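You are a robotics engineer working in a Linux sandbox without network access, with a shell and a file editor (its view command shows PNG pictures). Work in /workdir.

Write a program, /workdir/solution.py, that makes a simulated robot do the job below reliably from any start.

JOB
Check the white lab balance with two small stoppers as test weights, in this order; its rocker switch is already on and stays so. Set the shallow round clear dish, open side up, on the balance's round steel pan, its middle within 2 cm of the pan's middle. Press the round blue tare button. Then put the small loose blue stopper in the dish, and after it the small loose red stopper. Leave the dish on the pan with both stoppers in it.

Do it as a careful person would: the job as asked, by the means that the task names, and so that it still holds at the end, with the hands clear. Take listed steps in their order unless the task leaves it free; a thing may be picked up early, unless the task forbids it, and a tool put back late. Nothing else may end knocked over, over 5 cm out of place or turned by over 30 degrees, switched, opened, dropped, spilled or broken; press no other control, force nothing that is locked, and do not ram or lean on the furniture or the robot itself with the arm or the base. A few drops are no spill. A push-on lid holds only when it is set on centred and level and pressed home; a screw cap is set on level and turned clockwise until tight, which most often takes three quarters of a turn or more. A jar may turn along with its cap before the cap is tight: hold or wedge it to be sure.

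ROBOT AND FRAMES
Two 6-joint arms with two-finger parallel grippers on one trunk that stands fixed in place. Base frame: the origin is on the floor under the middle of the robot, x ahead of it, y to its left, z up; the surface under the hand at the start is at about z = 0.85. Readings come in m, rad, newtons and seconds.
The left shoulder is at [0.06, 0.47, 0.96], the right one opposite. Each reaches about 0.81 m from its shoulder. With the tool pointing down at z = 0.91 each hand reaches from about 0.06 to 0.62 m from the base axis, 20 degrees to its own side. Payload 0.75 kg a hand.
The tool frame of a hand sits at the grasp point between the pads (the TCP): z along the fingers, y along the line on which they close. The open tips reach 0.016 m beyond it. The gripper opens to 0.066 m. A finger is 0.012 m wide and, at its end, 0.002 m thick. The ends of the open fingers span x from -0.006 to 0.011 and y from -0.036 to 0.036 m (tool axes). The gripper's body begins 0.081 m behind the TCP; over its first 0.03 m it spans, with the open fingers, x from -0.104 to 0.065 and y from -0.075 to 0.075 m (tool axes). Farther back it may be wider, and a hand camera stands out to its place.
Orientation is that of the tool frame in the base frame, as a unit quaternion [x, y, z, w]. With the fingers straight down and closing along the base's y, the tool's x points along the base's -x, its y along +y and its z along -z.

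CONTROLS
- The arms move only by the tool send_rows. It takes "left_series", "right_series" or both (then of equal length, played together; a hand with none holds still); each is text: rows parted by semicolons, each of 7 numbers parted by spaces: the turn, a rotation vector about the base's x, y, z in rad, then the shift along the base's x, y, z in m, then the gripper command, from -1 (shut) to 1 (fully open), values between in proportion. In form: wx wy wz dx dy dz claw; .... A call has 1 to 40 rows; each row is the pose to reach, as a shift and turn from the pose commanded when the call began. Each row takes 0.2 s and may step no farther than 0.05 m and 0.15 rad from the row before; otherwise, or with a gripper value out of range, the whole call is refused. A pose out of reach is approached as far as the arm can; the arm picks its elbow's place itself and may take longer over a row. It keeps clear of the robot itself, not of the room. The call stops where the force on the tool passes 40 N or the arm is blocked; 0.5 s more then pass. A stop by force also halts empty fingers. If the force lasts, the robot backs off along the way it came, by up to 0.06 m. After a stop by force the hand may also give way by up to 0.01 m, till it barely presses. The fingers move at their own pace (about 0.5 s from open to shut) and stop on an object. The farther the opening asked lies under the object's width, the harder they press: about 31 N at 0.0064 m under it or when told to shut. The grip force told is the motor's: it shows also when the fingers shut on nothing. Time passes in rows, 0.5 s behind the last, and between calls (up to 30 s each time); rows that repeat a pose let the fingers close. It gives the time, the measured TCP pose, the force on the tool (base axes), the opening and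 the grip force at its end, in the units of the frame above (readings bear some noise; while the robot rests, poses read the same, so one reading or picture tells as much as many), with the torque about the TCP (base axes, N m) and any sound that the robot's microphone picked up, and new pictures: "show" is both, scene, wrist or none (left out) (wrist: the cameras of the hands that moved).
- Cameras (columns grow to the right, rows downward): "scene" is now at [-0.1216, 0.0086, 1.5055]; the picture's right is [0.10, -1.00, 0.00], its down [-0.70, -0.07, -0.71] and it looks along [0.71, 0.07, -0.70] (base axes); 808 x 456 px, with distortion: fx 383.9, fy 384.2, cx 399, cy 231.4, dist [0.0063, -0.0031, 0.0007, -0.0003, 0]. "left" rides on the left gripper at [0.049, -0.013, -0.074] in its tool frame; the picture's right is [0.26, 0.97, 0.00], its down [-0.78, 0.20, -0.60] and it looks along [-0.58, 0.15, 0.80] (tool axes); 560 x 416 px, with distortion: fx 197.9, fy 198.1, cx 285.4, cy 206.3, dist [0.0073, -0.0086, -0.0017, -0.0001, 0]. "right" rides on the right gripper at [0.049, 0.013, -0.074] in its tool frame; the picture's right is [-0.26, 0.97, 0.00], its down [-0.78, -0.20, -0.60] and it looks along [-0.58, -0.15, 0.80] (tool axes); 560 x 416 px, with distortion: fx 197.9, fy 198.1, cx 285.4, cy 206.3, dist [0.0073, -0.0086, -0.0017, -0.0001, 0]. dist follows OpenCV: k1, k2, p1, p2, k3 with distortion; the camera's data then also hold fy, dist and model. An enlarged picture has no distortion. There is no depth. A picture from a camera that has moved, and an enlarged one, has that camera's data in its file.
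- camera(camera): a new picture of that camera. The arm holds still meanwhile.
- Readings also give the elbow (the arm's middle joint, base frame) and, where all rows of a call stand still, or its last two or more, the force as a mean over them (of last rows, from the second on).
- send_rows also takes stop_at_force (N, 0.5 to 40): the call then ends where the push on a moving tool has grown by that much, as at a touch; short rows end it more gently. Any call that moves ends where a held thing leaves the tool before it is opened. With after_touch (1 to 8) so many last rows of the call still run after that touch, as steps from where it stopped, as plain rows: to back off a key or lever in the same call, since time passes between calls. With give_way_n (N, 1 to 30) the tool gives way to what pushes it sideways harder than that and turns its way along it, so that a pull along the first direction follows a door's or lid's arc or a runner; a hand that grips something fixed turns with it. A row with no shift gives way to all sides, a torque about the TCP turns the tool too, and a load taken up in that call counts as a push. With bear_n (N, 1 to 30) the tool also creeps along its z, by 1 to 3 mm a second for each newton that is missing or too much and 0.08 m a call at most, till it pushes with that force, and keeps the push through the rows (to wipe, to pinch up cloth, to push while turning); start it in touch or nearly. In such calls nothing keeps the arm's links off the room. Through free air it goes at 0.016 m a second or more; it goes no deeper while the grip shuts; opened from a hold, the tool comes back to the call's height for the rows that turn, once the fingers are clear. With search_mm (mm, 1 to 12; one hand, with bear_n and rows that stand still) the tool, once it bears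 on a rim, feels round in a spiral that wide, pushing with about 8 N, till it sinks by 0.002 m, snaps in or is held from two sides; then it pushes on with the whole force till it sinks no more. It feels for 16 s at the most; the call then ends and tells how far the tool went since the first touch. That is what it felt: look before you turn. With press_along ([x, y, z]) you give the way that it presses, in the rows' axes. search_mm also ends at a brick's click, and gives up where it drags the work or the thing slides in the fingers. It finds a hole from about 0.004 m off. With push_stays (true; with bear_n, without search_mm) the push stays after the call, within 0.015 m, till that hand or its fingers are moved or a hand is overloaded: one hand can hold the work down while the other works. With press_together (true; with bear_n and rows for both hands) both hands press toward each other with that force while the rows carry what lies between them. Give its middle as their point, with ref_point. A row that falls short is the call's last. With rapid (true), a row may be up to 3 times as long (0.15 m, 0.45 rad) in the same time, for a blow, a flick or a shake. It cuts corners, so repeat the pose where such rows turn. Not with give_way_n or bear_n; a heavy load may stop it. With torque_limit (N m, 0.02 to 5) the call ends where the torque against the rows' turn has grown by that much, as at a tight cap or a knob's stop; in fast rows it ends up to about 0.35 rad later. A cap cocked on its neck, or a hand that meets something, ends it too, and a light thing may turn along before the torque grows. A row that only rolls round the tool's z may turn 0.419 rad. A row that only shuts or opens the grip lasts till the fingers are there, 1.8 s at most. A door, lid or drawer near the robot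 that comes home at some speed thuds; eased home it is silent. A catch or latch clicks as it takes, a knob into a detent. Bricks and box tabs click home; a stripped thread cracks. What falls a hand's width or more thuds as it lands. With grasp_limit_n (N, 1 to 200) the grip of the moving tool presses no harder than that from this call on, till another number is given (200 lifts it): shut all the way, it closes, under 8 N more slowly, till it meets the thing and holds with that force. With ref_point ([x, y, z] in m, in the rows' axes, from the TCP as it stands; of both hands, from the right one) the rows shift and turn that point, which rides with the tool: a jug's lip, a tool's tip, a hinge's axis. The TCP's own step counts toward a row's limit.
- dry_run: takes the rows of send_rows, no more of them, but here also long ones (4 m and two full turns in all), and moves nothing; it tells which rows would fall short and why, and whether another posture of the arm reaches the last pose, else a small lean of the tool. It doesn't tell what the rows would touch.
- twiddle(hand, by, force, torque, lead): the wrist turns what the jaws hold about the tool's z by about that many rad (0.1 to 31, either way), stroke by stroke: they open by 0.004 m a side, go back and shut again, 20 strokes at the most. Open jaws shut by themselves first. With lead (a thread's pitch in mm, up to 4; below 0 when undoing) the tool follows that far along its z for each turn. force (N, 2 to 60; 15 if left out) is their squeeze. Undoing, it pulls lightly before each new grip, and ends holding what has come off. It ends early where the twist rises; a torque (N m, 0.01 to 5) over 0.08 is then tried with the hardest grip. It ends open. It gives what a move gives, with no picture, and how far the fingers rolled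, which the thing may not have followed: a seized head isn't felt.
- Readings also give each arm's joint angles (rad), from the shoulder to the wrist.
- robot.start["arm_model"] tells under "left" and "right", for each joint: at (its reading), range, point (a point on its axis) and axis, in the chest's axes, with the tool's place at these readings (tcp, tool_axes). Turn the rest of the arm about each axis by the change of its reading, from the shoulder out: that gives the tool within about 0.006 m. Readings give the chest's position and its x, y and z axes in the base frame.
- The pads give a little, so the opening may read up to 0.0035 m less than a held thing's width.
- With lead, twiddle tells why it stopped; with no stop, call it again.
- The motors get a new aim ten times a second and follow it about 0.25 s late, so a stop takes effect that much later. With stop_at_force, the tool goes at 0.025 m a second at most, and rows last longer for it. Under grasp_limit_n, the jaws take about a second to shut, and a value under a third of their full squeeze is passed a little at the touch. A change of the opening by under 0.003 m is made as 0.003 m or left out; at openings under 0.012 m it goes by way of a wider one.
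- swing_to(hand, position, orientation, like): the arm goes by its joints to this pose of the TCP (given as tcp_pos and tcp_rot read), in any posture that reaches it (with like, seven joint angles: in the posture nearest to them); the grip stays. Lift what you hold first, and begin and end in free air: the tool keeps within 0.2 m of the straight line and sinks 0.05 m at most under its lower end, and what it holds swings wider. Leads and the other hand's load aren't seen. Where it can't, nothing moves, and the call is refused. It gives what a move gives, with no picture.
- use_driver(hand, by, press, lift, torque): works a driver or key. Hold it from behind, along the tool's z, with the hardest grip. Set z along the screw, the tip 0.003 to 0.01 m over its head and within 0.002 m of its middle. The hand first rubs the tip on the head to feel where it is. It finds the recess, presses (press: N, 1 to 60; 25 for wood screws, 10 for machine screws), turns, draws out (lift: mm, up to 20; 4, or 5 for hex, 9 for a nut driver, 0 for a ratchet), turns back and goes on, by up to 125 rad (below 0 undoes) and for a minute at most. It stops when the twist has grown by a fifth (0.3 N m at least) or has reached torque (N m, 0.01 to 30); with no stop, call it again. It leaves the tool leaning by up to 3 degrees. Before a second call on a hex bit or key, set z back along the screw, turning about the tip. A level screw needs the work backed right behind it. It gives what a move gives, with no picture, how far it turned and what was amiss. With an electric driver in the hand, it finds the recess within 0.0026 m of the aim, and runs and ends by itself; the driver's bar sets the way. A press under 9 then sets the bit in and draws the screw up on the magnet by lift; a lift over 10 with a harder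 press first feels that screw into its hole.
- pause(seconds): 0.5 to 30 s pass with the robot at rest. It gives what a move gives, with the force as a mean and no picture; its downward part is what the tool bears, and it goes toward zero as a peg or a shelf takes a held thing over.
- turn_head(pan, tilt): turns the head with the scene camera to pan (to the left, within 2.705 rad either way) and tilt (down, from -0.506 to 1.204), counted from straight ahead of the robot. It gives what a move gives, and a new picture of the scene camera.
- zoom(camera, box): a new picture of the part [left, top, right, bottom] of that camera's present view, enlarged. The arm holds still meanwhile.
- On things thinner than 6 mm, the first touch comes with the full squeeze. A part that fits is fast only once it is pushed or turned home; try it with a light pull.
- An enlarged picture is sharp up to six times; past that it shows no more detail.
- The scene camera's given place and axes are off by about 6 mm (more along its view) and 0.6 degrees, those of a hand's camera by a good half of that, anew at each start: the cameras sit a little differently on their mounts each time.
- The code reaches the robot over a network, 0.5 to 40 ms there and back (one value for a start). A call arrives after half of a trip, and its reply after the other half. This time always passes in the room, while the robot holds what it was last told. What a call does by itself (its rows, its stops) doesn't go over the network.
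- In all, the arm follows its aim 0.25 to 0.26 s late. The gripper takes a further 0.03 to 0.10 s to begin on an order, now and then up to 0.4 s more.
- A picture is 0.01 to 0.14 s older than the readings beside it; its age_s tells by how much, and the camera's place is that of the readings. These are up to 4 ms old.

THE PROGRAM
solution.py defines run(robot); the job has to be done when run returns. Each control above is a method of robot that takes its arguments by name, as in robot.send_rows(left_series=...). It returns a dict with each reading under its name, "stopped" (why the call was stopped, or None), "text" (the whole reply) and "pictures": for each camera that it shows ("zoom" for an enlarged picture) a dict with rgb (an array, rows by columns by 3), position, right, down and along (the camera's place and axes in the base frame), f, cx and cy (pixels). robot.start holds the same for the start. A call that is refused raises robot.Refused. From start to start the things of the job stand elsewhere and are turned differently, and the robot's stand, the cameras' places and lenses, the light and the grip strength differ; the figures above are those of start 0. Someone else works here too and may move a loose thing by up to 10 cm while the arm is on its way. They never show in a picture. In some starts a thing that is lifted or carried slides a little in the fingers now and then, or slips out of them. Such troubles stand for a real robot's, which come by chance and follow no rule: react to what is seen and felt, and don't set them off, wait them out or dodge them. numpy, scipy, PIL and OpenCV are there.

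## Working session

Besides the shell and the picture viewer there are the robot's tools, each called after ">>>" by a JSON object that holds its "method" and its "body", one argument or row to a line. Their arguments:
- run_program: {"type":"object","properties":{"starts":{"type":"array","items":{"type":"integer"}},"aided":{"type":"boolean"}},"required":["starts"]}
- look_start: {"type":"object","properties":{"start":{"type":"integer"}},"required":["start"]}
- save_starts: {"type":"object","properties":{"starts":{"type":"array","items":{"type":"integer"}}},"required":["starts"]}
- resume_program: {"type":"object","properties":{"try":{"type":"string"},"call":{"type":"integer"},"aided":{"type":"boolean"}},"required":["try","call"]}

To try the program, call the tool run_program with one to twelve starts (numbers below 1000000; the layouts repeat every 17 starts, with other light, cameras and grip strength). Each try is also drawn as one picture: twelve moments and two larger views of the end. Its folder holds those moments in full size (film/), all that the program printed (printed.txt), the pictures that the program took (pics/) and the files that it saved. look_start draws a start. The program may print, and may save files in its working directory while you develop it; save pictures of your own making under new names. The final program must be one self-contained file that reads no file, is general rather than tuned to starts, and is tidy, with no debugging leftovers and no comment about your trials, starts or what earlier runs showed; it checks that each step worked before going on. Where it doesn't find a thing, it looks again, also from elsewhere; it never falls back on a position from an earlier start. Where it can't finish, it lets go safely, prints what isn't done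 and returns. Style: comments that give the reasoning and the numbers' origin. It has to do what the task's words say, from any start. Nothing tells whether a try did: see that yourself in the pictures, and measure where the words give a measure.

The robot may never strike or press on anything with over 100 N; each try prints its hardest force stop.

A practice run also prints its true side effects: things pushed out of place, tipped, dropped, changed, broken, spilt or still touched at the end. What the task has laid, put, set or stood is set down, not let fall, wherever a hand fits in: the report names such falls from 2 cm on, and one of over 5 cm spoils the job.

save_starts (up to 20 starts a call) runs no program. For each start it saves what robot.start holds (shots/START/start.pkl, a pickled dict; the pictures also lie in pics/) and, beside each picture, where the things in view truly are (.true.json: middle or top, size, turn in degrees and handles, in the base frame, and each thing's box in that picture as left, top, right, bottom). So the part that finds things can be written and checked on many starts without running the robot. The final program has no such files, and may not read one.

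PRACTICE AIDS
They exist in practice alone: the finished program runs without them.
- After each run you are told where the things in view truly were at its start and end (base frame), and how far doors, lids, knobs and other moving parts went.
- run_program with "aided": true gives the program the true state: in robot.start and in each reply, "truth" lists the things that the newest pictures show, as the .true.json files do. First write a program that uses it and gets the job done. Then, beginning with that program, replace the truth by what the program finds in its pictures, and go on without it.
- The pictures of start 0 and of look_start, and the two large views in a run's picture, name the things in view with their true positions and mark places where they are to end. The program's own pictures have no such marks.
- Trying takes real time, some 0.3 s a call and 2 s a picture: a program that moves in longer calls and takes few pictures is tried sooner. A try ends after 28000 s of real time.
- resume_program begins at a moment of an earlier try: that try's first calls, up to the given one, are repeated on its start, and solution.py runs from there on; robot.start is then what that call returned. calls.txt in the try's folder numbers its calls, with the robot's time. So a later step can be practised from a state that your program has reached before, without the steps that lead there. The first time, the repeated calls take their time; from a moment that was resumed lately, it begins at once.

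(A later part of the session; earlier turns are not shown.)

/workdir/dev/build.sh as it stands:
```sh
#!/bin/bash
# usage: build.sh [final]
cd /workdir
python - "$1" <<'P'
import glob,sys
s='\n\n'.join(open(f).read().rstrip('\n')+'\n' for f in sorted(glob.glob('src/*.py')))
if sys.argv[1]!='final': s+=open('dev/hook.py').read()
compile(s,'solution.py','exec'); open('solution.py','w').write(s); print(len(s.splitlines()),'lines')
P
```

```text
truly, at the start (base frame, m): petri dish middle [0.301, 0.052, 0.857], turned 77.0 degrees; balance pan top [0.62, 0.26, 0.913], turned -90.0 degrees; balance tare button middle [0.51, 0.226, 0.904], slid to -0.0 (shut 0.0, open 0.002); spare stopper middle [0.438, -0.092, 0.859], turned 5.0 degrees; spare stopper middle [0.435, 0.232, 0.859], turned -172.0 degrees; glass thermometer middle [0.41, -0.005, 0.854], turned 0.0 degrees; hotplate stir dial middle [0.488, -0.055, 0.9], turned to 0.0 degrees (shut 0.0, open 180.0); hotplate heat dial middle [0.488, 0.035, 0.9], turned to 270.0 degrees (shut 270.0, open 0.0); block heater power switch middle [0.478, -0.184, 0.878], turned to -9.0 degrees (shut -9.0, open 9.0); balance power switch middle [0.51, 0.195, 0.903], turned to 9.0 degrees (shut -9.0, open 9.0); block heater timer button middle [0.477, -0.228, 0.878], slid to -0.0 (shut 0.0, open 0.002); block heater temperature dial middle [0.468, -0.308, 0.883], turned to 0.0 degrees (shut 0.0, open 110.0); hotplate middle [0.63, -0.01, 0.9], turned -90.0 degrees; block heater middle [0.57, -0.25, 0.91], turned -90.0 degrees; lab balance middle [0.585, 0.26, 0.878], turned -90.0 degrees; balance pan middle [0.62, 0.26, 0.907], turned -90.0 degrees
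truly, at the end (base frame, m): petri dish middle [0.624, 0.261, 0.92], turned 115.0 degrees; balance pan top [0.62, 0.26, 0.913], turned -90.0 degrees; balance tare button middle [0.51, 0.226, 0.904], slid to -0.0 (shut 0.0, open 0.002); spare stopper middle [0.639, 0.26, 0.926], turned 79.0 degrees; spare stopper middle [0.609, 0.262, 0.926], turned -140.0 degrees; colorimeter filter dial middle [0.514, -0.516, 0.921], turned to 0.0 degrees (shut 0.0, open 110.0); colorimeter read button middle [0.51, -0.461, 0.912], slid to -0.0 (shut 0.0, open 0.002); colorimeter zero button middle [0.51, -0.423, 0.912], slid to -0.0 (shut 0.0, open 0.002); colorimeter power switch middle [0.479, -0.52, 0.881], turned to -9.0 degrees (shut -9.0, open 9.0); block heater temperature dial middle [0.468, -0.308, 0.883], turned to 0.0 degrees (shut 0.0, open 110.0); vortex mixer mode dial middle [0.478, -0.647, 0.883], turned to 50.0 degrees (shut 0.0, open 100.0); colorimeter lid middle [0.619, -0.435, 0.96], turned to -0.0 degrees (shut 0.0, open 100.0); cream colorimeter middle [0.575, -0.475, 0.88], turned -90.0 degrees; vortex mixer cup middle [0.577, -0.675, 0.951], slid to -0.0 (shut 0.0, open 0.003); vortex mixer speed dial middle [0.478, -0.702, 0.883], turned to 0.0 degrees (shut 0.0, open 140.0); block heater timer button middle [0.477, -0.228, 0.878], slid to -0.0 (shut 0.0, open 0.002)
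truly, parts that move: balance tare button slides from 0 (shut) to 2 (open) mm: -0 at the start, -0 to 2.5 on the way, -0 at the end; hotplate stir dial turns from 0 (shut) to 180 (open) degrees: 0 at the start, 0 to 0 on the way, 0 at the end; hotplate heat dial turns from 270 (shut) to 0 (open) degrees: 270 at the start, 270 to 270 on the way, 270 at the end; block heater power switch turns from -9 (shut) to 9 (open) degrees: -9 at the start, -9 to -9 on the way, -9 at the end; balance power switch turns from -9 (shut) to 9 (open) degrees: 9 at the start, 9 to 9 on the way, 9 at the end; block heater timer button slides from 0 (shut) to 2 (open) mm: -0 at the start, -0 to -0 on the way, -0 at the end; block heater temperature dial turns from 0 (shut) to 110 (open) degrees: 0 at the start, 0 to 0 on the way, 0 at the end; colorimeter filter dial turns from 0 (shut) to 110 (open) degrees: 0 at the start, 0 to 0 on the way, 0 at the end
Done.

start 21: the program ran to its end; ended at 143 s after 105 calls; force stops 0; side effects: none; picture: runs/015_start21/film.png
truly, at the start (base frame, m): petri dish middle [0.309, 0.011, 0.857], turned -92.0 degrees; balance pan top [0.62, 0.26, 0.913], turned -90.0 degrees; balance tare button middle [0.51, 0.226, 0.904], slid to -0.0 (shut 0.0, open 0.002); spare stopper middle [0.453, 0.02, 0.859], turned 163.0 degrees; spare stopper middle [0.374, 0.172, 0.859], turned 93.0 degrees; glass thermometer middle [0.41, -0.005, 0.854], turned 0.0 degrees; balance power switch middle [0.51, 0.195, 0.903], turned to 9.0 degrees (shut -9.0, open 9.0); hotplate heat dial middle [0.488, 0.035, 0.9], turned to 270.0 degrees (shut 270.0, open 0.0); hotplate stir dial middle [0.488, -0.055, 0.9], turned to 0.0 degrees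 (shut 0.0, open 180.0); lab balance middle [0.585, 0.26, 0.878], turned -90.0 degrees; balance pan middle [0.62, 0.26, 0.907], turned -90.0 degrees; block heater power switch middle [0.478, -0.184, 0.878], turned to -9.0 degrees (shut -9.0, open 9.0); block heater timer button middle [0.477, -0.228, 0.878], slid to -0.0 (shut 0.0, open 0.002); hotplate middle [0.63, -0.01, 0.9], turned -90.0 degrees; block heater temperature dial middle [0.468, -0.308, 0.883], turned to 0.0 degrees (shut 0.0, open 110.0); block heater middle [0.57, -0.25, 0.91], turned -90.0 degrees
truly, at the end (base frame, m): petri dish middle [0.62, 0.257, 0.92], turned -57.0 degrees; balance pan top [0.62, 0.26, 0.913], turned -90.0 degrees; balance tare button middle [0.51, 0.226, 0.904], slid to -0.0 (shut 0.0, open 0.002); spare stopper middle [0.633, 0.255, 0.926], turned 152.0 degrees; spare stopper middle [0.604, 0.257, 0.926], turned 143.0 degrees; colorimeter filter dial middle [0.514, -0.516, 0.921], turned to 0.0 degrees (shut 0.0, open 110.0); colorimeter read button middle [0.51, -0.461, 0.912], slid to -0.0 (shut 0.0, open 0.002); colorimeter zero button middle [0.51, -0.423, 0.912], slid to -0.0 (shut 0.0, open 0.002); colorimeter power switch middle [0.479, -0.52, 0.881], turned to -9.0 degrees (shut -9.0, open 9.0); block heater temperature dial middle [0.468, -0.308, 0.883], turned to 0.0 degrees (shut 0.0, open 110.0); vortex mixer mode dial middle [0.478, -0.647, 0.883], turned to 50.0 degrees (shut 0.0, open 100.0); colorimeter lid middle [0.619, -0.435, 0.96], turned to -0.0 degrees (shut 0.0, open 100.0); cream colorimeter middle [0.575, -0.475, 0.88], turned -90.0 degrees; vortex mixer speed dial middle [0.478, -0.702, 0.883], turned to 0.0 degrees (shut 0.0, open 140.0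); vortex mixer cup middle [0.577, -0.675, 0.951], slid to -0.0 (shut 0.0, open 0.003); block heater timer button middle [0.477, -0.228, 0.878], slid to -0.0 (shut 0.0, open 0.002)
truly, parts that move: balance tare button slides from 0 (shut) to 2 (open) mm: -0 at the start, -0 to 2.5 on the way, -0 at the end; balance power switch turns from -9 (shut) to 9 (open) degrees: 9 at the start, 9 to 9 on the way, 9 at the end; hotplate heat dial turns from 270 (shut) to 0 (open) degrees: 270 at the start, 270 to 270 on the way, 270 at the end; hotplate stir dial turns from 0 (shut) to 180 (open) degrees: 0 at the start, 0 to 0 on the way, 0 at the end; block heater power switch turns from -9 (shut) to 9 (open) degrees: -9 at the start, -9 to -9 on the way, -9 at the end; block heater timer button slides from 0 (shut) to 2 (open) mm: -0 at the start, -0 to -0 on the way, -0 at the end; block heater temperature dial turns from 0 (shut) to 110 (open) degrees: 0 at the start, 0 to 0 on the way, 0 at the end; vortex mixer mode dial turns from 0 (shut) to 100 (open) degrees: 50 at the start, 50 to 50 on the way, 50 at the end
Done.

start 22: the program ran to its end; ended at 136 s after 102 calls; force stops 0; side effects: none; picture: runs/015_start22/film.png
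truly, at the start (base frame, m): petri dish middle [0.304, 0.208, 0.857], turned 37.0 degrees; balance pan top [0.62, 0.26, 0.913], turned -90.0 degrees; balance tare button middle [0.51, 0.226, 0.904], slid to -0.0 (shut 0.0, open 0.002); spare stopper middle [0.305, -0.041, 0.859], turned 165.0 degrees; spare stopper middle [0.325, 0.09, 0.859], turned -77.0 degrees; glass thermometer middle [0.41, -0.005, 0.854], turned 0.0 degrees; hotplate heat dial middle [0.488, 0.035, 0.9], turned to 270.0 degrees (shut 270.0, open 0.0); hotplate stir dial middle [0.488, -0.055, 0.9], turned to 0.0 degrees (shut 0.0, open 180.0); block heater power switch middle [0.477, -0.184, 0.878], turned to -9.0 degrees (shut -9.0, open 9.0); balance power switch middle [0.51, 0.195, 0.903], turned to 9.0 degrees (shut -9.0, open 9.0); block heater timer button middle [0.477, -0.228, 0.878], slid to -0.0 (shut 0.0, open 0.002); hotplate middle [0.63, -0.01, 0.9], turned -90.0 degrees; block heater temperature dial middle [0.468, -0.308, 0.883], turned to 0.0 degrees (shut 0.0, open 110.0); lab balance middle [0.585, 0.26, 0.878], turned -90.0 degrees; block heater middle [0.57, -0.25, 0.91], turned -90.0 degrees; balance pan middle [0.62, 0.26, 0.907], turned -90.0 degrees
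truly, at the end (base frame, m): petri dish middle [0.618, 0.256, 0.92], turned 54.0 degrees; balance pan top [0.62, 0.26, 0.913], turned -90.0 degrees; balance tare button middle [0.51, 0.226, 0.904], slid to -0.0 (shut 0.0, open 0.002); spare stopper middle [0.633, 0.249, 0.926], turned -155.0 degrees; spare stopper middle [0.603, 0.258, 0.926], turned -37.0 degrees; colorimeter filter dial middle [0.514, -0.516, 0.921], turned to 0.0 degrees (shut 0.0, open 110.0); colorimeter read button middle [0.51, -0.461, 0.912], slid to -0.0 (shut 0.0, open 0.002); colorimeter zero button middle [0.51, -0.423, 0.912], slid to -0.0 (shut 0.0, open 0.002); colorimeter power switch middle [0.478, -0.52, 0.881], turned to -9.0 degrees (shut -9.0, open 9.0); block heater temperature dial middle [0.468, -0.308, 0.883], turned to 0.0 degrees (shut 0.0, open 110.0); vortex mixer mode dial middle [0.477, -0.648, 0.883], turned to 50.0 degrees (shut 0.0, open 100.0); colorimeter lid middle [0.619, -0.435, 0.96], turned to -0.0 degrees (shut 0.0, open 100.0); cream colorimeter middle [0.575, -0.475, 0.88], turned -90.0 degrees; vortex mixer speed dial middle [0.477, -0.703, 0.883], turned to 0.0 degrees (shut 0.0, open 140.0); vortex mixer cup middle [0.577, -0.675, 0.951], slid to -0.0 (shut 0.0, open 0.003); block heater timer button middle [0.477, -0.228, 0.878], slid to -0.0 (shut 0.0, open 0.002)
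truly, parts that move: balance tare button slides from 0 (shut) to 2 (open) mm: -0 at the start, -0 to 2.5 on the way, -0 at the end; hotplate heat dial turns from 270 (shut) to 0 (open) degrees: 270 at the start, 270 to 270 on the way, 270 at the end; hotplate stir dial turns from 0 (shut) to 180 (open) degrees: 0 at the start, 0 to 0 on the way, 0 at the end; block heater power switch turns from -9 (shut) to 9 (open) degrees: -9 at the start, -9 to -9 on the way, -9 at the end; balance power switch turns from -9 (shut) to 9 (open) degrees: 9 at the start, 9 to 9 on the way, 9 at the end; block heater timer button slides from 0 (shut) to 2 (open) mm: -0 at the start, -0 to -0 on the way, -0 at the end; block heater temperature dial turns from 0 (shut) to 110 (open) degrees: 0 at the start, 0 to 0 on the way, 0 at the end; colorimeter filter dial turns from 0 (shut) to 110 (open) degrees: 0 at the start, 0 to 0 on the way, 0 at the end
Done.

start 23: the program ran to its end; ended at 185 s after 135 calls; force stops 0; side effects: none; picture: runs/015_start23/film.png
truly, at the start (base frame, m): petri dish middle [0.316, 0.137, 0.857], turned 89.0 degrees; balance pan top [0.62, 0.26, 0.913], turned -90.0 degrees; balance tare button middle [0.51, 0.226, 0.904], slid to -0.0 (shut 0.0, open 0.002); spare stopper middle [0.362, -0.199, 0.859], turned 91.0 degrees; spare stopper middle [0.341, 0.255, 0.859], turned -25.0 degrees; balance power switch middle [0.51, 0.195, 0.903], turned to 9.0 degrees (shut -9.0, open 9.0); glass thermometer middle [0.41, -0.005, 0.854], turned 0.0 degrees; hotplate stir dial middle [0.488, -0.055, 0.9], turned to 0.0 degrees (shut 0.0, open 180.0); hotplate heat dial middle [0.488, 0.035, 0.9], turned to 270.0 degrees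 (shut 270.0, open 0.0); lab balance middle [0.585, 0.26, 0.878], turned -90.0 degrees; balance pan middle [0.62, 0.26, 0.907], turned -90.0 degrees; block heater power switch middle [0.477, -0.184, 0.878], turned to -9.0 degrees (shut -9.0, open 9.0); hotplate middle [0.63, -0.01, 0.9], turned -90.0 degrees; block heater temperature dial middle [0.468, -0.308, 0.883], turned to 0.0 degrees (shut 0.0, open 110.0); block heater middle [0.57, -0.25, 0.91], turned -90.0 degrees
truly, at the end (base frame, m): petri dish middle [0.619, 0.26, 0.92], turned 115.0 degrees; balance pan top [0.62, 0.26, 0.913], turned -90.0 degrees; balance tare button middle [0.51, 0.226, 0.904], slid to -0.0 (shut 0.0, open 0.002); spare stopper middle [0.631, 0.255, 0.924], turned -109.0 degrees; spare stopper middle [0.606, 0.263, 0.926], turned -6.0 degrees; colorimeter filter dial middle [0.514, -0.516, 0.921], turned to 0.0 degrees (shut 0.0, open 110.0); colorimeter read button middle [0.51, -0.461, 0.912], slid to -0.0 (shut 0.0, open 0.002); colorimeter zero button middle [0.51, -0.423, 0.912], slid to -0.0 (shut 0.0, open 0.002); colorimeter power switch middle [0.478, -0.52, 0.881], turned to -9.0 degrees (shut -9.0, open 9.0); block heater temperature dial middle [0.468, -0.308, 0.883], turned to 0.0 degrees (shut 0.0, open 110.0); vortex mixer mode dial middle [0.477, -0.648, 0.883], turned to 50.0 degrees (shut 0.0, open 100.0); colorimeter lid middle [0.619, -0.435, 0.96], turned to -0.0 degrees (shut 0.0, open 100.0); cream colorimeter middle [0.575, -0.475, 0.88], turned -90.0 degrees; vortex mixer cup middle [0.577, -0.675, 0.951], slid to -0.0 (shut 0.0, open 0.003); vortex mixer speed dial middle [0.477, -0.703, 0.883], turned to 0.0 degrees (shut 0.0, open 140.0); block heater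 timer button middle [0.477, -0.228, 0.878], slid to -0.0 (shut 0.0, open 0.002)
truly, parts that move: balance tare button slides from 0 (shut) to 2 (open) mm: -0 at the start, -0 to 2.5 on the way, -0 at the end; balance power switch turns from -9 (shut) to 9 (open) degrees: 9 at the start, 9 to 9 on the way, 9 at the end; hotplate stir dial turns from 0 (shut) to 180 (open) degrees: 0 at the start, 0 to 0 on the way, 0 at the end; hotplate heat dial turns from 270 (shut) to 0 (open) degrees: 270 at the start, 270 to 270 on the way, 270 at the end; block heater power switch turns from -9 (shut) to 9 (open) degrees: -9 at the start, -9 to -9 on the way, -9 at the end; block heater temperature dial turns from 0 (shut) to 110 (open) degrees: 0 at the start, 0 to 0 on the way, 0 at the end; colorimeter filter dial turns from 0 (shut) to 110 (open) degrees: 0 at the start, 0 to 0 on the way, 0 at the end; colorimeter read button slides from 0 (shut) to 2 (open) mm: -0 at the start, -0 to -0 on the way, -0 at the end
Setback: the blue stopper is not where it was
Done.

start 24: the program ran to its end; ended at 168 s after 124 calls; force stops 0; side effects: none; picture: runs/015_start24/film.png
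truly, at the start (base frame, m): petri dish middle [0.286, 0.183, 0.857], turned 169.0 degrees; balance pan top [0.62, 0.26, 0.913], turned -90.0 degrees; balance tare button middle [0.51, 0.226, 0.904], slid to -0.0 (shut 0.0, open 0.002); spare stopper middle [0.375, -0.175, 0.859], turned -87.0 degrees; spare stopper middle [0.438, 0.345, 0.859], turned -1.0 degrees; glass thermometer middle [0.41, -0.005, 0.854], turned 0.0 degrees; hotplate stir dial middle [0.488, -0.055, 0.9], turned to 0.0 degrees (shut 0.0, open 180.0); hotplate heat dial middle [0.488, 0.035, 0.9], turned to 270.0 degrees (shut 270.0, open 0.0); balance power switch middle [0.51, 0.195, 0.903], turned to 9.0 degrees (shut -9.0, open 9.0); block heater power switch middle [0.477, -0.184, 0.878], turned to -9.0 degrees (shut -9.0, open 9.0); lab balance middle [0.585, 0.26, 0.878], turned -90.0 degrees; balance pan middle [0.62, 0.26, 0.907], turned -90.0 degrees; block heater timer button middle [0.477, -0.228, 0.878], slid to -0.0 (shut 0.0, open 0.002); hotplate middle [0.63, -0.01, 0.9], turned -90.0 degrees; block heater temperature dial middle [0.468, -0.308, 0.883], turned to 0.0 degrees (shut 0.0, open 110.0); block heater middle [0.57, -0.25, 0.91], turned -90.0 degrees
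truly, at the end (base frame, m): petri dish middle [0.626, 0.259, 0.92], turned -160.0 degrees; balance pan top [0.62, 0.26, 0.913], turned -90.0 degrees; balance tare button middle [0.51, 0.226, 0.904], slid to -0.0 (shut 0.0, open 0.002); spare stopper middle [0.64, 0.255, 0.926], turned -27.0 degrees; spare stopper middle [0.61, 0.26, 0.926], turned 8.0 degrees; colorimeter filter dial middle [0.514, -0.516, 0.921], turned to 0.0 degrees (shut 0.0, open 110.0); colorimeter read button middle [0.51, -0.461, 0.912], slid to -0.0 (shut 0.0, open 0.002); colorimeter zero button middle [0.51, -0.423, 0.912], slid to -0.0 (shut 0.0, open 0.002); colorimeter power switch middle [0.478, -0.52, 0.881], turned to -9.0 degrees (shut -9.0, open 9.0); block heater temperature dial middle [0.468, -0.308, 0.883], turned to 0.0 degrees (shut 0.0, open 110.0); vortex mixer mode dial middle [0.477, -0.648, 0.883], turned to 50.0 degrees (shut 0.0, open 100.0); colorimeter lid middle [0.619, -0.435, 0.96], turned to -0.0 degrees (shut 0.0, open 100.0); cream colorimeter middle [0.575, -0.475, 0.88], turned -90.0 degrees; vortex mixer speed dial middle [0.477, -0.703, 0.883], turned to 0.0 degrees (shut 0.0, open 140.0); vortex mixer cup middle [0.577, -0.675, 0.951], slid to -0.0 (shut 0.0, open 0.003); block heater timer button middle [0.477, -0.228, 0.878], slid to -0.0 (shut 0.0, open 0.002)
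truly, parts that move: balance tare button slides from 0 (shut) to 2 (open) mm: -0 at the start, -0 to 2.5 on the way, -0 at the end; hotplate stir dial turns from 0 (shut) to 180 (open) degrees: 0 at the start, 0 to 0 on the way, 0 at the end; hotplate heat dial turns from 270 (shut) to 0 (open) degrees: 270 at the start, 270 to 270 on the way, 270 at the end; balance power switch turns from -9 (shut) to 9 (open) degrees: 9 at the start, 9 to 9 on the way, 9 at the end; block heater power switch turns from -9 (shut) to 9 (open) degrees: -9 at the start, -9 to -9 on the way, -9 at the end; block heater timer button slides from 0 (shut) to 2 (open) mm: -0 at the start, -0 to -0 on the way, -0 at the end; block heater temperature dial turns from 0 (shut) to 110 (open) degrees: 0 at the start, 0 to 0 on the way, 0 at the end; colorimeter filter dial turns from 0 (shut) to 110 (open) degrees: 0 at the start, 0 to 0 on the way, 0 at the end
Done.

start 25: the program ran to its end; ended at 132 s after 100 calls; force stops 0; side effects: none; picture: runs/015_start25/film.png
truly, at the start (base frame, m): petri dish middle [0.368, 0.147, 0.857], turned -1.0 degrees; balance pan top [0.62, 0.26, 0.913], turned -90.0 degrees; balance tare button middle [0.51, 0.226, 0.904], slid to -0.0 (shut 0.0, open 0.002); spare stopper middle [0.259, 0.013, 0.859], turned 149.0 degrees; spare stopper middle [0.405, 0.306, 0.859], turned 76.0 degrees; colorimeter read button middle [0.51, -0.461, 0.912], slid to -0.0 (shut 0.0, open 0.002); colorimeter filter dial middle [0.514, -0.516, 0.921], turned to 0.0 degrees (shut 0.0, open 110.0); colorimeter zero button middle [0.51, -0.423, 0.912], slid to -0.0 (shut 0.0, open 0.002); colorimeter power switch middle [0.479, -0.52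, 0.881], turned to -9.0 degrees (shut -9.0, open 9.0); block heater temperature dial middle [0.468, -0.308, 0.883], turned to 0.0 degrees (shut 0.0, open 110.0); cream colorimeter middle [0.575, -0.475, 0.88], turned -90.0 degrees; colorimeter lid middle [0.619, -0.435, 0.96], turned to -0.0 degrees (shut 0.0, open 100.0); vortex mixer mode dial middle [0.478, -0.647, 0.883], turned to 50.0 degrees (shut 0.0, open 100.0); vortex mixer speed dial middle [0.478, -0.702, 0.883], turned to 0.0 degrees (shut 0.0, open 140.0); block heater timer button middle [0.477, -0.228, 0.878], slid to -0.0 (shut 0.0, open 0.002); vortex mixer middle [0.565, -0.675, 0.893], turned -90.0 degrees
truly, at the end (base frame, m): petri dish middle [0.621, 0.252, 0.92], turned 17.0 degrees; balance pan top [0.62, 0.26, 0.913], turned -90.0 degrees; balance tare button middle [0.51, 0.226, 0.904], slid to -0.0 (shut 0.0, open 0.002); spare stopper middle [0.634, 0.249, 0.926], turned 139.0 degrees; spare stopper middle [0.607, 0.255, 0.926], turned 77.0 degrees; colorimeter filter dial middle [0.514, -0.516, 0.921], turned to 0.0 degrees (shut 0.0, open 110.0); colorimeter read button middle [0.51, -0.461, 0.912], slid to -0.0 (shut 0.0, open 0.002); colorimeter zero button middle [0.51, -0.423, 0.912], slid to -0.0 (shut 0.0, open 0.002); colorimeter power switch middle [0.479, -0.52, 0.881], turned to -9.0 degrees (shut -9.0, open 9.0); block heater temperature dial middle [0.468, -0.308, 0.883], turned to 0.0 degrees (shut 0.0, open 110.0); vortex mixer mode dial middle [0.478, -0.647, 0.883], turned to 50.0 degrees (shut 0.0, open 100.0); colorimeter lid middle [0.619, -0.435, 0.96], turned to -0.0 degrees (shut 0.0, open 100.0); cream colorimeter middle [0.575, -0.475, 0.88], turned -90.0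 degrees; vortex mixer speed dial middle [0.478, -0.702, 0.883], turned to 0.0 degrees (shut 0.0, open 140.0); vortex mixer cup middle [0.577, -0.675, 0.951], slid to -0.0 (shut 0.0, open 0.003); block heater timer button middle [0.477, -0.228, 0.878], slid to -0.0 (shut 0.0, open 0.002)
truly, parts that move: balance tare button slides from 0 (shut) to 2 (open) mm: -0 at the start, -0 to 2.5 on the way, -0 at the end; colorimeter read button slides from 0 (shut) to 2 (open) mm: -0 at the start, -0 to -0 on the way, -0 at the end; colorimeter filter dial turns from 0 (shut) to 110 (open) degrees: 0 at the start, 0 to 0 on the way, 0 at the end; colorimeter zero button slides from 0 (shut) to 2 (open) mm: -0 at the start, -0 to -0 on the way, -0 at the end; colorimeter power switch turns from -9 (shut) to 9 (open) degrees: -9 at the start, -9 to -9 on the way, -9 at the end; block heater temperature dial turns from 0 (shut) to 110 (open) degrees: 0 at the start, 0 to 0 on the way, 0 at the end; colorimeter lid turns from 0 (shut) to 100 (open) degrees: -0 at the start, -0 to -0 on the way, -0 at the end; vortex mixer mode dial turns from 0 (shut) to 100 (open) degrees: 50 at the start, 50 to 50 on the way, 50 at the end
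Done.

start 26: the program ran to its end; ended at 139 s after 101 calls; force stops 0; side effects: none; picture: runs/015_start26/film.png
truly, at the start (base frame, m): petri dish middle [0.276, 0.177, 0.857], turned -151.0 degrees; balance pan top [0.62, 0.26, 0.913], turned -90.0 degrees; balance tare button middle [0.51, 0.226, 0.904], slid to -0.0 (shut 0.0, open 0.002); spare stopper middle [0.307, -0.043, 0.859], turned -112.0 degrees; spare stopper middle [0.363, 0.245, 0.859], turned 111.0 degrees; glass thermometer middle [0.41, -0.005, 0.854], turned 0.0 degrees; hotplate stir dial middle [0.488, -0.055, 0.9], turned to 0.0 degrees (shut 0.0, open 180.0); hotplate heat dial middle [0.488, 0.035, 0.9], turned to 270.0 degrees (shut 270.0, open 0.0); block heater power switch middle [0.477, -0.184, 0.878], turned to -9.0 degrees (shut -9.0, open 9.0); block heater timer button middle [0.477, -0.228, 0.878], slid to -0.0 (shut 0.0, open 0.002); balance power switch middle [0.51, 0.195, 0.903], turned to 9.0 degrees (shut -9.0, open 9.0); hotplate middle [0.63, -0.01, 0.9], turned -90.0 degrees; block heater temperature dial middle [0.468, -0.308, 0.883], turned to 0.0 degrees (shut 0.0, open 110.0); block heater middle [0.57, -0.25, 0.91], turned -90.0 degrees; lab balance middle [0.585, 0.26, 0.878], turned -90.0 degrees; balance pan middle [0.62, 0.26, 0.907], turned -90.0 degrees
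truly, at the end (base frame, m): petri dish middle [0.623, 0.258, 0.92], turned -126.0 degrees; balance pan top [0.62, 0.26, 0.913], turned -90.0 degrees; balance tare button middle [0.51, 0.226, 0.904], slid to -0.0 (shut 0.0, open 0.002); spare stopper middle [0.637, 0.253, 0.926], turned -62.0 degrees; spare stopper middle [0.61, 0.26, 0.926], turned 131.0 degrees; colorimeter filter dial middle [0.514, -0.516, 0.921], turned to 0.0 degrees (shut 0.0, open 110.0); colorimeter read button middle [0.51, -0.461, 0.912], slid to -0.0 (shut 0.0, open 0.002); colorimeter zero button middle [0.51, -0.423, 0.912], slid to -0.0 (shut 0.0, open 0.002); colorimeter power switch middle [0.478, -0.52, 0.881], turned to -9.0 degrees (shut -9.0, open 9.0); block heater temperature dial middle [0.468, -0.308, 0.883], turned to 0.0 degrees (shut 0.0, open 110.0); vortex mixer mode dial middle [0.477, -0.648, 0.883], turned to 50.0 degrees (shut 0.0, open 100.0); colorimeter lid middle [0.619, -0.435, 0.96], turned to -0.0 degrees (shut 0.0, open 100.0); cream colorimeter middle [0.575, -0.475, 0.88], turned -90.0 degrees; vortex mixer speed dial middle [0.477, -0.703, 0.883], turned to 0.0 degrees (shut 0.0, open 140.0); vortex mixer cup middle [0.577, -0.675, 0.951], slid to -0.0 (shut 0.0, open 0.003); block heater timer button middle [0.477, -0.228, 0.878], slid to -0.0 (shut 0.0, open 0.002)
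truly, parts that move: balance tare button slides from 0 (shut) to 2 (open) mm: -0 at the start, -0 to 2.5 on the way, -0 at the end; hotplate stir dial turns from 0 (shut) to 180 (open) degrees: 0 at the start, 0 to 0 on the way, 0 at the end; hotplate heat dial turns from 270 (shut) to 0 (open) degrees: 270 at the start, 270 to 270 on the way, 270 at the end; block heater power switch turns from -9 (shut) to 9 (open) degrees: -9 at the start, -9 to -9 on the way, -9 at the end; block heater timer button slides from 0 (shut) to 2 (open) mm: -0 at the start, -0 to -0 on the way, -0 at the end; balance power switch turns from -9 (shut) to 9 (open) degrees: 9 at the start, 9 to 9 on the way, 9 at the end; block heater temperature dial turns from 0 (shut) to 110 (open) degrees: 0 at the start, 0 to 0 on the way, 0 at the end; colorimeter filter dial turns from 0 (shut) to 110 (open) degrees: 0 at the start, 0 to 0 on the way, 0 at the end
Done.

start 27: the program ran to its end; ended at 148 s after 105 calls; force stops 0; side effects: none; picture: runs/015_start27/film.png
truly, at the start (base frame, m): petri dish middle [0.278, 0.042, 0.857], turned 49.0 degrees; balance pan top [0.62, 0.26, 0.913], turned -90.0 degrees; balance tare button middle [0.51, 0.226, 0.904], slid to -0.0 (shut 0.0, open 0.002); spare stopper middle [0.299, -0.169, 0.859], turned 137.0 degrees; spare stopper middle [0.381, 0.165, 0.859], turned 5.0 degrees; balance power switch middle [0.51, 0.195, 0.903], turned to 9.0 degrees (shut -9.0, open 9.0); glass thermometer middle [0.41, -0.005, 0.854], turned 0.0 degrees; hotplate stir dial middle [0.488, -0.055, 0.9], turned to 0.0 degrees (shut 0.0, open 180.0); hotplate heat dial middle [0.488, 0.035, 0.9], turned to 270.0 degrees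 (shut 270.0, open 0.0); lab balance middle [0.585, 0.26, 0.878], turned -90.0 degrees; block heater power switch middle [0.477, -0.184, 0.878], turned to -9.0 degrees (shut -9.0, open 9.0); balance pan middle [0.62, 0.26, 0.907], turned -90.0 degrees; block heater timer button middle [0.477, -0.228, 0.878], slid to -0.0 (shut 0.0, open 0.002); block heater temperature dial middle [0.468, -0.308, 0.883], turned to 0.0 degrees (shut 0.0, open 110.0); hotplate middle [0.63, -0.01, 0.9], turned -90.0 degrees; block heater middle [0.57, -0.25, 0.91], turned -90.0 degrees
truly, at the end (base frame, m): petri dish middle [0.627, 0.257, 0.92], turned 85.0 degrees; balance pan top [0.62, 0.26, 0.913], turned -90.0 degrees; balance tare button middle [0.51, 0.226, 0.904], slid to -0.0 (shut 0.0, open 0.002); spare stopper middle [0.639, 0.255, 0.926], turned -174.0 degrees; spare stopper middle [0.614, 0.259, 0.926], turned 34.0 degrees; colorimeter filter dial middle [0.514, -0.516, 0.921], turned to 0.0 degrees (shut 0.0, open 110.0); colorimeter read button middle [0.51, -0.461, 0.912], slid to -0.0 (shut 0.0, open 0.002); colorimeter zero button middle [0.51, -0.423, 0.912], slid to -0.0 (shut 0.0, open 0.002); colorimeter power switch middle [0.478, -0.52, 0.881], turned to -9.0 degrees (shut -9.0, open 9.0); block heater temperature dial middle [0.468, -0.308, 0.883], turned to 0.0 degrees (shut 0.0, open 110.0); vortex mixer mode dial middle [0.477, -0.648, 0.883], turned to 50.0 degrees (shut 0.0, open 100.0); colorimeter lid middle [0.619, -0.435, 0.96], turned to -0.0 degrees (shut 0.0, open 100.0); cream colorimeter middle [0.575, -0.475, 0.88], turned -90.0 degrees; vortex mixer speed dial middle [0.477, -0.703, 0.883], turned to 0.0 degrees (shut 0.0, open 140.0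); vortex mixer cup middle [0.577, -0.675, 0.951], slid to -0.0 (shut 0.0, open 0.003); block heater timer button middle [0.477, -0.228, 0.878], slid to -0.0 (shut 0.0, open 0.002)
truly, parts that move: balance tare button slides from 0 (shut) to 2 (open) mm: -0 at the start, -0 to 2.5 on the way, -0 at the end; balance power switch turns from -9 (shut) to 9 (open) degrees: 9 at the start, 9 to 9 on the way, 9 at the end; hotplate stir dial turns from 0 (shut) to 180 (open) degrees: 0 at the start, 0 to 0 on the way, 0 at the end; hotplate heat dial turns from 270 (shut) to 0 (open) degrees: 270 at the start, 270 to 270 on the way, 270 at the end; block heater power switch turns from -9 (shut) to 9 (open) degrees: -9 at the start, -9 to -9 on the way, -9 at the end; block heater timer button slides from 0 (shut) to 2 (open) mm: -0 at the start, -0 to -0 on the way, -0 at the end; block heater temperature dial turns from 0 (shut) to 110 (open) degrees: 0 at the start, 0 to 0 on the way, 0 at the end; colorimeter read button slides from 0 (shut) to 2 (open) mm: -0 at the start, -0 to -0 on the way, -0 at the end
Done.

start 28: the program ran to its end; ended at 156 s after 118 calls; force stops 0; side effects: none; picture: runs/015_start28/film.png
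truly, at the start (base frame, m): petri dish middle [0.274, 0.042, 0.857], turned 90.0 degrees; balance pan top [0.62, 0.26, 0.913], turned -90.0 degrees; balance tare button middle [0.51, 0.226, 0.904], slid to -0.0 (shut 0.0, open 0.002); spare stopper middle [0.269, -0.114, 0.859], turned 13.0 degrees; spare stopper middle [0.311, 0.239, 0.859], turned 20.0 degrees; glass thermometer middle [0.41, -0.005, 0.854], turned 0.0 degrees; hotplate stir dial middle [0.488, -0.055, 0.9], turned to 0.0 degrees (shut 0.0, open 180.0); hotplate heat dial middle [0.488, 0.035, 0.9], turned to 270.0 degrees (shut 270.0, open 0.0); balance power switch middle [0.51, 0.195, 0.903], turned to 9.0 degrees (shut -9.0, open 9.0); block heater power switch middle [0.477, -0.184, 0.878], turned to -9.0 degrees (shut -9.0, open 9.0); block heater timer button middle [0.477, -0.228, 0.878], slid to -0.0 (shut 0.0, open 0.002); lab balance middle [0.585, 0.26, 0.878], turned -90.0 degrees; balance pan middle [0.62, 0.26, 0.907], turned -90.0 degrees; block heater temperature dial middle [0.468, -0.308, 0.883], turned to 0.0 degrees (shut 0.0, open 110.0); hotplate middle [0.63, -0.01, 0.9], turned -90.0 degrees; block heater middle [0.57, -0.25, 0.91], turned -90.0 degrees
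truly, at the end (base frame, m): petri dish middle [0.623, 0.263, 0.92], turned 132.0 degrees; balance pan top [0.62, 0.26, 0.913], turned -90.0 degrees; balance tare button middle [0.51, 0.226, 0.904], slid to -0.0 (shut 0.0, open 0.002); spare stopper middle [0.636, 0.257, 0.926], turned 44.0 degrees; spare stopper middle [0.61, 0.267, 0.926], turned 41.0 degrees; colorimeter filter dial middle [0.514, -0.516, 0.921], turned to 0.0 degrees (shut 0.0, open 110.0); colorimeter read button middle [0.51, -0.461, 0.912], slid to -0.0 (shut 0.0, open 0.002); colorimeter zero button middle [0.51, -0.423, 0.912], slid to -0.0 (shut 0.0, open 0.002); colorimeter power switch middle [0.478, -0.52, 0.881], turned to -9.0 degrees (shut -9.0, open 9.0); block heater temperature dial middle [0.468, -0.308, 0.883], turned to 0.0 degrees (shut 0.0, open 110.0); vortex mixer mode dial middle [0.477, -0.648, 0.883], turned to 50.0 degrees (shut 0.0, open 100.0); colorimeter lid middle [0.619, -0.435, 0.96], turned to -0.0 degrees (shut 0.0, open 100.0); cream colorimeter middle [0.575, -0.475, 0.88], turned -90.0 degrees; vortex mixer speed dial middle [0.477, -0.703, 0.883], turned to 0.0 degrees (shut 0.0, open 140.0); vortex mixer cup middle [0.577, -0.675, 0.951], slid to -0.0 (shut 0.0, open 0.003); block heater timer button middle [0.477, -0.228, 0.878], slid to -0.0 (shut 0.0, open 0.002)
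truly, parts that move: balance tare button slides from 0 (shut) to 2 (open) mm: -0 at the start, -0 to 2.5 on the way, -0 at the end; hotplate stir dial turns from 0 (shut) to 180 (open) degrees: 0 at the start, 0 to 0 on the way, 0 at the end; hotplate heat dial turns from 270 (shut) to 0 (open) degrees: 270 at the start, 270 to 270 on the way, 270 at the end; balance power switch turns from -9 (shut) to 9 (open) degrees: 9 at the start, 9 to 9 on the way, 9 at the end; block heater power switch turns from -9 (shut) to 9 (open) degrees: -9 at the start, -9 to -9 on the way, -9 at the end; block heater timer button slides from 0 (shut) to 2 (open) mm: -0 at the start, -0 to -0 on the way, -0 at the end; block heater temperature dial turns from 0 (shut) to 110 (open) degrees: 0 at the start, 0 to 0 on the way, 0 at the end; colorimeter lid turns from 0 (shut) to 100 (open) degrees: -0 at the start, -0 to -0 on the way, -0 at the end
Setback: the dish is not where it was
Done.
```

```bash
cd /workdir && ls runs/015_start23 && grep -n -v " move " runs/015_start23/notes.txt | cut -c1-260 | sed -n 1,200p | grep -n -i "survey\|SETBACK\|fit_stopper\|set_opening\|best_plan\|push_down" | cut -c1-250
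```

```text
calls.txt
film
film.png
log.pkl
notes.txt
pics
printed.txt
solution.py
1:3:[7 8s] survey bal [0.5218 0.2364] dish [0.325  0.1441 0.8625] {'blue': (array([ 0.3737, -0.1955,  0.863 ]), 0.12, False), 'red': (array([0.3501, 0.2638, 0.863 ]), 0.15, False)}
2:4:[7 8s] best_plan left gap 0.05 heading -50 lean 30 margin 0.01
3:5:[8 10s] set_opening 0.066 w 0.0659 grip 0.0 
8:16:[19 25s] set_opening 0.0 w 0.0019 grip 32.9 
11:25:[28 37s] push_down held back 2.6 Fz 13.7  tip [0.6333 0.3001 0.9218] F [-5.8  0.5  3.8] 
12:26:[29 39s] set_opening 0.013 w 0.013 grip 0.0 
13:30:[36 46s] survey bal [0.5075 0.2273] dish [0.6202 0.2635 0.9255] {'blue': (array([ 0.3597, -0.2046,  0.863 ]), 0.14, False), 'red': (array([0.3358, 0.2547, 0.863 ]), 0.15, False)}
16:39:[45 59s] push_down held back 9.4 Fz 21.6 click tip [0.507  0.2279 0.9083] F [ 9.2 -3.9  6.6] 
17:43:[52 67s] survey bal [0.5073 0.2286] dish [0.62   0.2648 0.9255] {'blue': (array([ 0.3594, -0.2033,  0.863 ]), 0.12, False), 'red': (array([0.3357, 0.256 , 0.863 ]), 0.14, False)}
18:44:[52 67s] best_plan left None
19:45:[52 67s] best_plan right gap 0.05 heading 40 lean 25 margin 0.12
20:46:[53 69s] set_opening 0.066 w 0.0659 grip 0.0 
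22:51:[58 75s] fit_stopper misfit 0.07 axis [0. 0. 1.]
23:52:[58 75s] fit_stopper misfit 0.08 axis [0. 0. 1.]
25:55:[60 77s] sight_stopper SETBACK the blue stopper is not where it was
26:56:[60 77s] close_in SETBACK the blue stopper is not where it was
27:57:[60 77s] hand_over SETBACK the blue stopper is not where it was
28:58:[60 77s] load SETBACK the blue stopper is not where it was
29:61:[66 83s] survey bal [0.5073 0.2286] dish [0.6201 0.2648 0.9255] {'blue': (array([ 0.2712, -0.2564,  0.857 ]), 0.15, True), 'red': (array([0.3355, 0.2559, 0.863 ]), 0.14, False)}
30:62:[66 83s] best_plan left None
31:63:[66 83s] best_plan right gap 0.006 heading -60 lean 25 margin 0.65
32:66:[69 89s] fit_stopper misfit 0.07 axis [-0.79 -0.62  0.  ]
33:67:[69 89s] fit_stopper misfit 0.07 axis [-0.79 -0.62  0.  ]
35:72:[73 93s] fit_stopper misfit 0.09 axis [-0.78 -0.63  0.  ]
36:73:[73 93s] fit_stopper misfit 0.10 axis [-0.78 -0.63  0.  ]
38:76:[75 96s] set_opening 0.0 w 0.0182 grip 32.2 
39:78:[76 98s] best_plan right gap 0.05 heading 60 lean 30 margin 0.26
40:84:[81 108s] push_down held back 2.1 Fz 17.5  tip [0.314  0.0618 0.8532] F [-0.5  1.7  6.9] 
41:85:[82 110s] set_opening 0.03 w 0.0302 grip 0.0 
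42:89:[89 120s] survey bal [0.5073 0.2286] dish [0.62   0.2648 0.9255] {'blue': (array([0.3103, 0.051 , 0.857 ]), 0.14, True), 'red': (array([0.3356, 0.2559, 0.863 ]), 0.14, False)}
43:90:[89 120s] best_plan left gap 0.05 heading -40 lean 30 margin 0.16
44:93:[92 126s] fit_stopper misfit 0.07 axis [ 0.87 -0.49  0.  ]
45:94:[92 126s] fit_stopper misfit 0.05 axis [ 0.87 -0.49  0.  ]
47:98:[95 129s] fit_stopper misfit 0.06 axis [ 0.87 -0.49  0.  ]
48:99:[95 129s] fit_stopper misfit 0.05 axis [ 0.87 -0.49  0.  ]
50:102:[97 132s] set_opening 0.0 w 0.0128 grip 33.2 
51:104:[98 134s] best_plan left gap 0.012 heading -20 lean 30 margin 0.33
53:111:[105 145s] push_down held back 2.3 Fz 6.8  tip [0.6337 0.2577 0.9216] F [-1.4  0.  -3.1] 
54:112:[106 147s] set_opening 0.026 w 0.0258 grip 0.2 
55:116:[113 154s] survey bal [0.5068 0.2289] dish [0.6196 0.265  0.9255] {'blue': (array([0.6385, 0.2596, 0.92  ]), 0.07, True), 'red': (array([0.3351, 0.2562, 0.863 ]), 0.13, False)}
56:117:[113 154s] best_plan left gap 0.05 heading -40 lean 25 margin 0.06
57:120:[116 159s] fit_stopper misfit 0.06 axis [0. 0. 1.]
58:121:[116 159s] fit_stopper misfit 0.06 axis [0. 0. 1.]
60:124:[118 161s] fit_stopper misfit 0.06 axis [0. 0. 1.]
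61:125:[118 161s] fit_stopper misfit 0.06 axis [0. 0. 1.]
63:128:[120 164s] set_opening 0.0 w 0.0126 grip 33.4 
64:130:[121 166s] best_plan left gap 0.012 heading -20 lean 25 margin 0.39
66:137:[128 176s] push_down held back 1.5 Fz 8.1  tip [0.6089 0.2633 0.9247] F [ 8.1 -2.   1.7] 
67:138:[129 177s] set_opening 0.026 w 0.0258 grip 0.1 
68:142:[136 185s] survey bal [0.508  0.2275] dish [0.6221 0.2632 0.9255] {'blue': (array([0.6409, 0.258 , 0.92  ]), 0.2, True), 'red': (array([0.6125, 0.2675, 0.926 ]), 0.12, False)}
```

View /workdir/runs/015_start23/film.png

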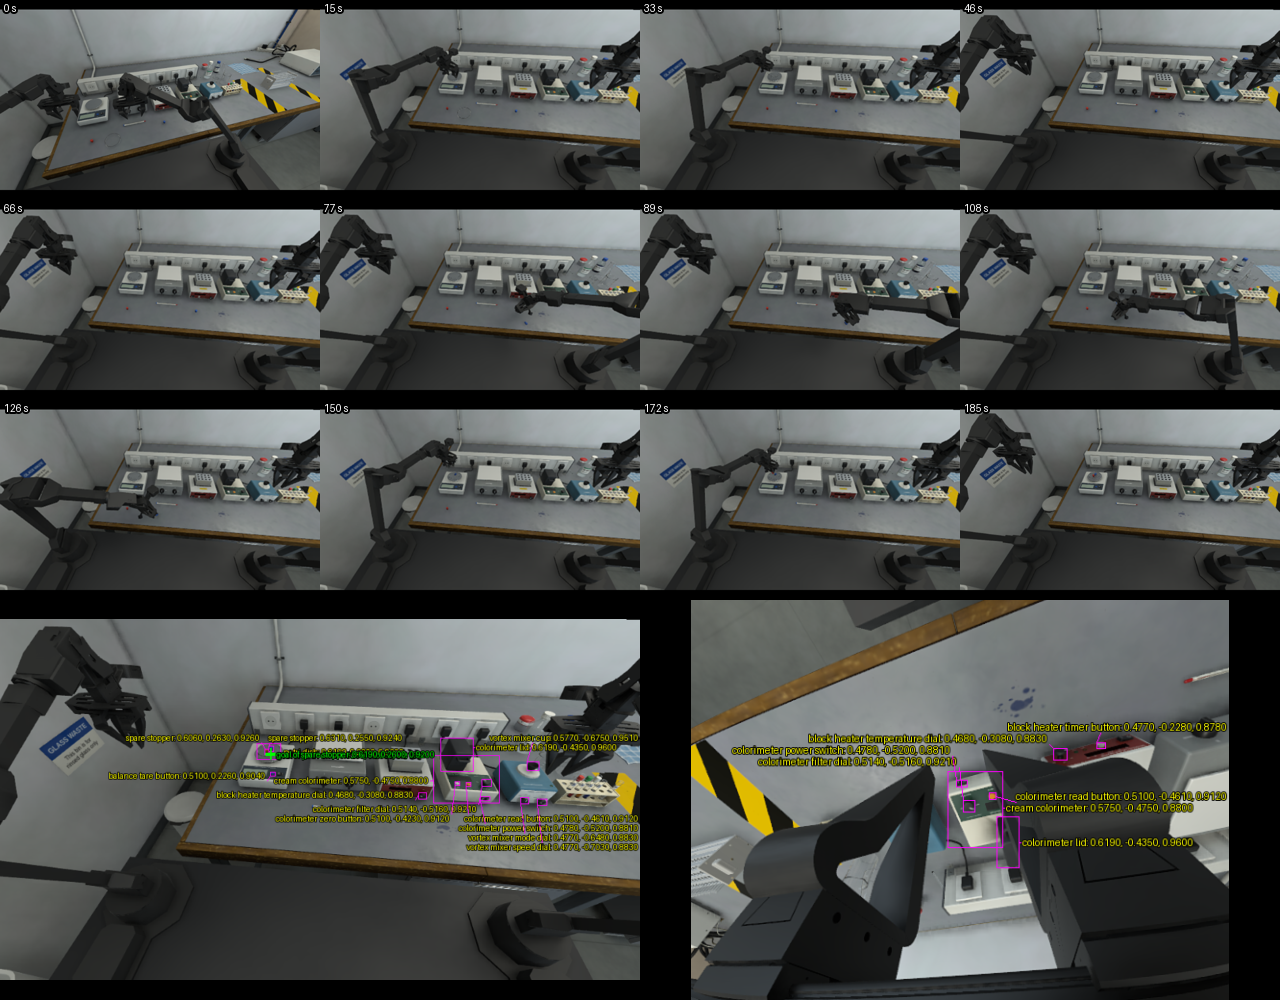

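```bash
cd /workdir && grep -n "" runs/015_start23/notes.txt | sed -n 45,62p | cut -c1-220; cat dev/pics.py | head -30; ls runs/015_start23/pics | head -80 | tr '\n' ' '
```

```text
45:[52 67s] best_plan right gap 0.05 heading 40 lean 25 margin 0.12
46:[53 69s] set_opening 0.066 w 0.0659 grip 0.0 
47:[54 72s] move r to [ 0.298 -0.302  0.984] err [ 0.2 -2.1 -3.2] rot 1.0 F [-0.4 -2.1  5.1] w 0.0659 
48:[55 72s] locate_camera [-1.1  4.4 -6.3]
49:[56 74s] move r to [ 0.332 -0.226  1.01 ] err [-1.1  0.4 -4.2] rot 1.1 F [10.1  8.6  4.2] w 0.036 
50:[57 75s] move r to [ 0.332 -0.226  0.94 ] err [-0.7 -0.6 -1.5] rot 0.3 F [-0.3 -0.8  5.8] w 0.036 
51:[58 75s] fit_stopper misfit 0.07 axis [0. 0. 1.]
52:[58 75s] fit_stopper misfit 0.08 axis [0. 0. 1.]
53:[58 75s] learn seen [ 0.3638 -0.1934  0.8637] n [0. 0. 1.] -> [ 0.3635 -0.1937  0.863 ] belief [0 1 1 0 0 0 0 0 0]
54:[59 77s] move r to [ 0.356 -0.2    0.885] err [-0.6 -1.6 -1.4] rot 0.3 F [-7.2 -7.7  2.4] w 0.036 
55:[60 77s] sight_stopper SETBACK the blue stopper is not where it was
56:[60 77s] close_in SETBACK the blue stopper is not where it was
57:[60 77s] hand_over SETBACK the blue stopper is not where it was
58:[60 77s] load SETBACK the blue stopper is not where it was
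59:[61 79s] move r to [ 0.31  -0.239  1.01 ] err [ 0.6  0.8 -2.3] rot 0.6 F [ 1.7  0.8 -8.4] w 0.036 
60:[62 82s] move r to [ 0.297 -0.47   1.134] err [1.5 1.  1.9] rot 0.4 F [ -8.    1.  -11.1] w 0.036 
61:[66 83s] survey bal [0.5073 0.2286] dish [0.6201 0.2648 0.9255] {'blue': (array([ 0.2712, -0.2564,  0.857 ]), 0.15, True), 'red': (array([0.3355, 0.2559, 0.863 ]), 0.14, False)}
62:[66 83s] best_plan left None
# usage: pics.py run cols scale idx...   (ranges a-b allowed); shows logged pictures by call index
exec(open('/workdir/dev/lib.py').read())
log,views=load(sys.argv[1]); items=[]
want=set()
for a in sys.argv[4:]:
    lo,_,hi=a.partition('-'); want|=set(range(int(lo),int(hi or lo)+1))
for i,(n,k,r) in enumerate(log):
    if i in want:
        for c,p in (r.get('pictures') or {}).items(): items.append((f'{i} {k.get("camera",c)}',p['rgb']))
show(items,'/tmp/a.png',int(sys.argv[2]),float(sys.argv[3]))
000_left.json 000_left.png 000_right.json 000_right.png 000_scene.json 000_scene.png 004_scene.json 004_scene.png 005_zoom.json 005_zoom.png 006_zoom.json 006_zoom.png 007_zoom.json 007_zoom.png 010_zoom.json 010_zoom.png 013_zoom.json 013_zoom.png 016_zoom.json 016_zoom.png 019_zoom.json 019_zoom.png 024_zoom.json 024_zoom.png 029_zoom.json 029_zoom.png 039_scene.json 039_scene.png 040_zoom.json 040_zoom.png 041_zoom.json 041_zoom.png 042_zoom.json 042_zoom.png 044_zoom.json 044_zoom.png 049_zoom.json 049_zoom.png 058_scene.json 058_scene.png 059_zoom.json 059_zoom.png 060_zoom.json 060_zoom.png 061_zoom.json 061_zoom.png 065_zoom.json 065_zoom.png 068_zoom.json 068_zoom.png 071_zoom.json 071_zoom.png 075_scene.json 075_scene.png 076_zoom.json 076_zoom.png 077_zoom.json 077_zoom.png 078_zoom.json 078_zoom.png 082_zoom.json 082_zoom.png 086_zoom.json 086_zoom.png 103_scene.json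 103_scene.png 104_zoom.json 104_zoom.png 105_zoom.json 105_zoom.png 106_zoom.json 106_zoom.png 110_zoom.json 110_zoom.png 113_zoom.json 113_zoom.png 122_zoom.json 122_zoom.png 131_scene.json 131_scene.png 
```

```bash
cd /workdir && dev/build.sh final && grep -n -i -E "\bstarts?\b|trial|earlier run|debug|practice|truth|open\(|pickle|import " solution.py | grep -v "trial\[" | cut -c1-170; python - <<'E'
import ast,sys
src=open('/workdir/solution.py').read(); t=ast.parse(src)
names=[n.id for n in ast.walk(t) if isinstance(n,ast.Name) and isinstance(n.ctx,ast.Load)]+[n.attr for n in ast.walk(t) if isinstance(n,ast.Attribute)]
defs=[n.name for n in ast.walk(t) if isinstance(n,(ast.FunctionDef,ast.ClassDef))]+[x.id for n in t.body if isinstance(n,ast.Assign) for tt in n.targets for x in ast.walk(tt) if isinstance(x,ast.Name)]
print('unused:',[d for d in defs if d not in names])
E
```

```text
1392 lines
10:import functools
11:import itertools
12:import math
13:from dataclasses import dataclass
15:import cv2
16:import numpy as np
17:from scipy import ndimage
18:from scipy.spatial.transform import Rotation
60:def turn_between(start, end):
62:    return Rotation.from_matrix(end[:3, :3] @ start[:3, :3].T).as_rotvec()
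240:        def misses(trial):
436:        def posed(trial):
439:        def misses(trial):
440:            return (view.project(place(posed(trial), STOPPER_POINTS)) @ directions).max(axis=0) - extent
552:        model = robot.start['arm_model'][hand]
553:        chest = make_pose(robot.start['chest position'], np.transpose(robot.start['chest axes']))
561:        self.reading = robot.start
562:        self.eye = View(robot.start['pictures'][hand])
653:        start = self.chain(self.joints + self.slack)[0]
657:            row = np.r_[turn_between(start, pose), pose[:3, 3] - start[:3, 3]]
673:        start = self.pose
674:        shift, spin = goal[:3, 3] - start[:3, 3], turn_between(start, goal)
677:            self.move(nudged(start, shift / 2, spin / 2), pace)
680:        self.trail.append(start)
686:            following = self.solve(nudged(start, part * shift, part * spin), joints)
1219:        start, end = local(balance, place(arm.pose, held)), local(balance, place(stand, held))
1222:        if start[2] < LIFT:         # lifted from lower than the balance's top
1223:            if start[0] > lane:
1224:                way.append(([lane, start[1], start[2]], arm.pose[:3, :3]))
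1225:            way += [([lane, end[1], start[2]], stand[:3, :3]), ([lane, end[1], end[2]], stand[:3, :3])]
1240:        # Straight up: on a slant the elbow would start before the shoulder and dip the tips.
1269:        # nudges the dish 3 to 5 mm away from the shoulder, so it starts 8 mm short.
unused: ['__init__', '__init__', '__init__', '__init__', '__init__']
```

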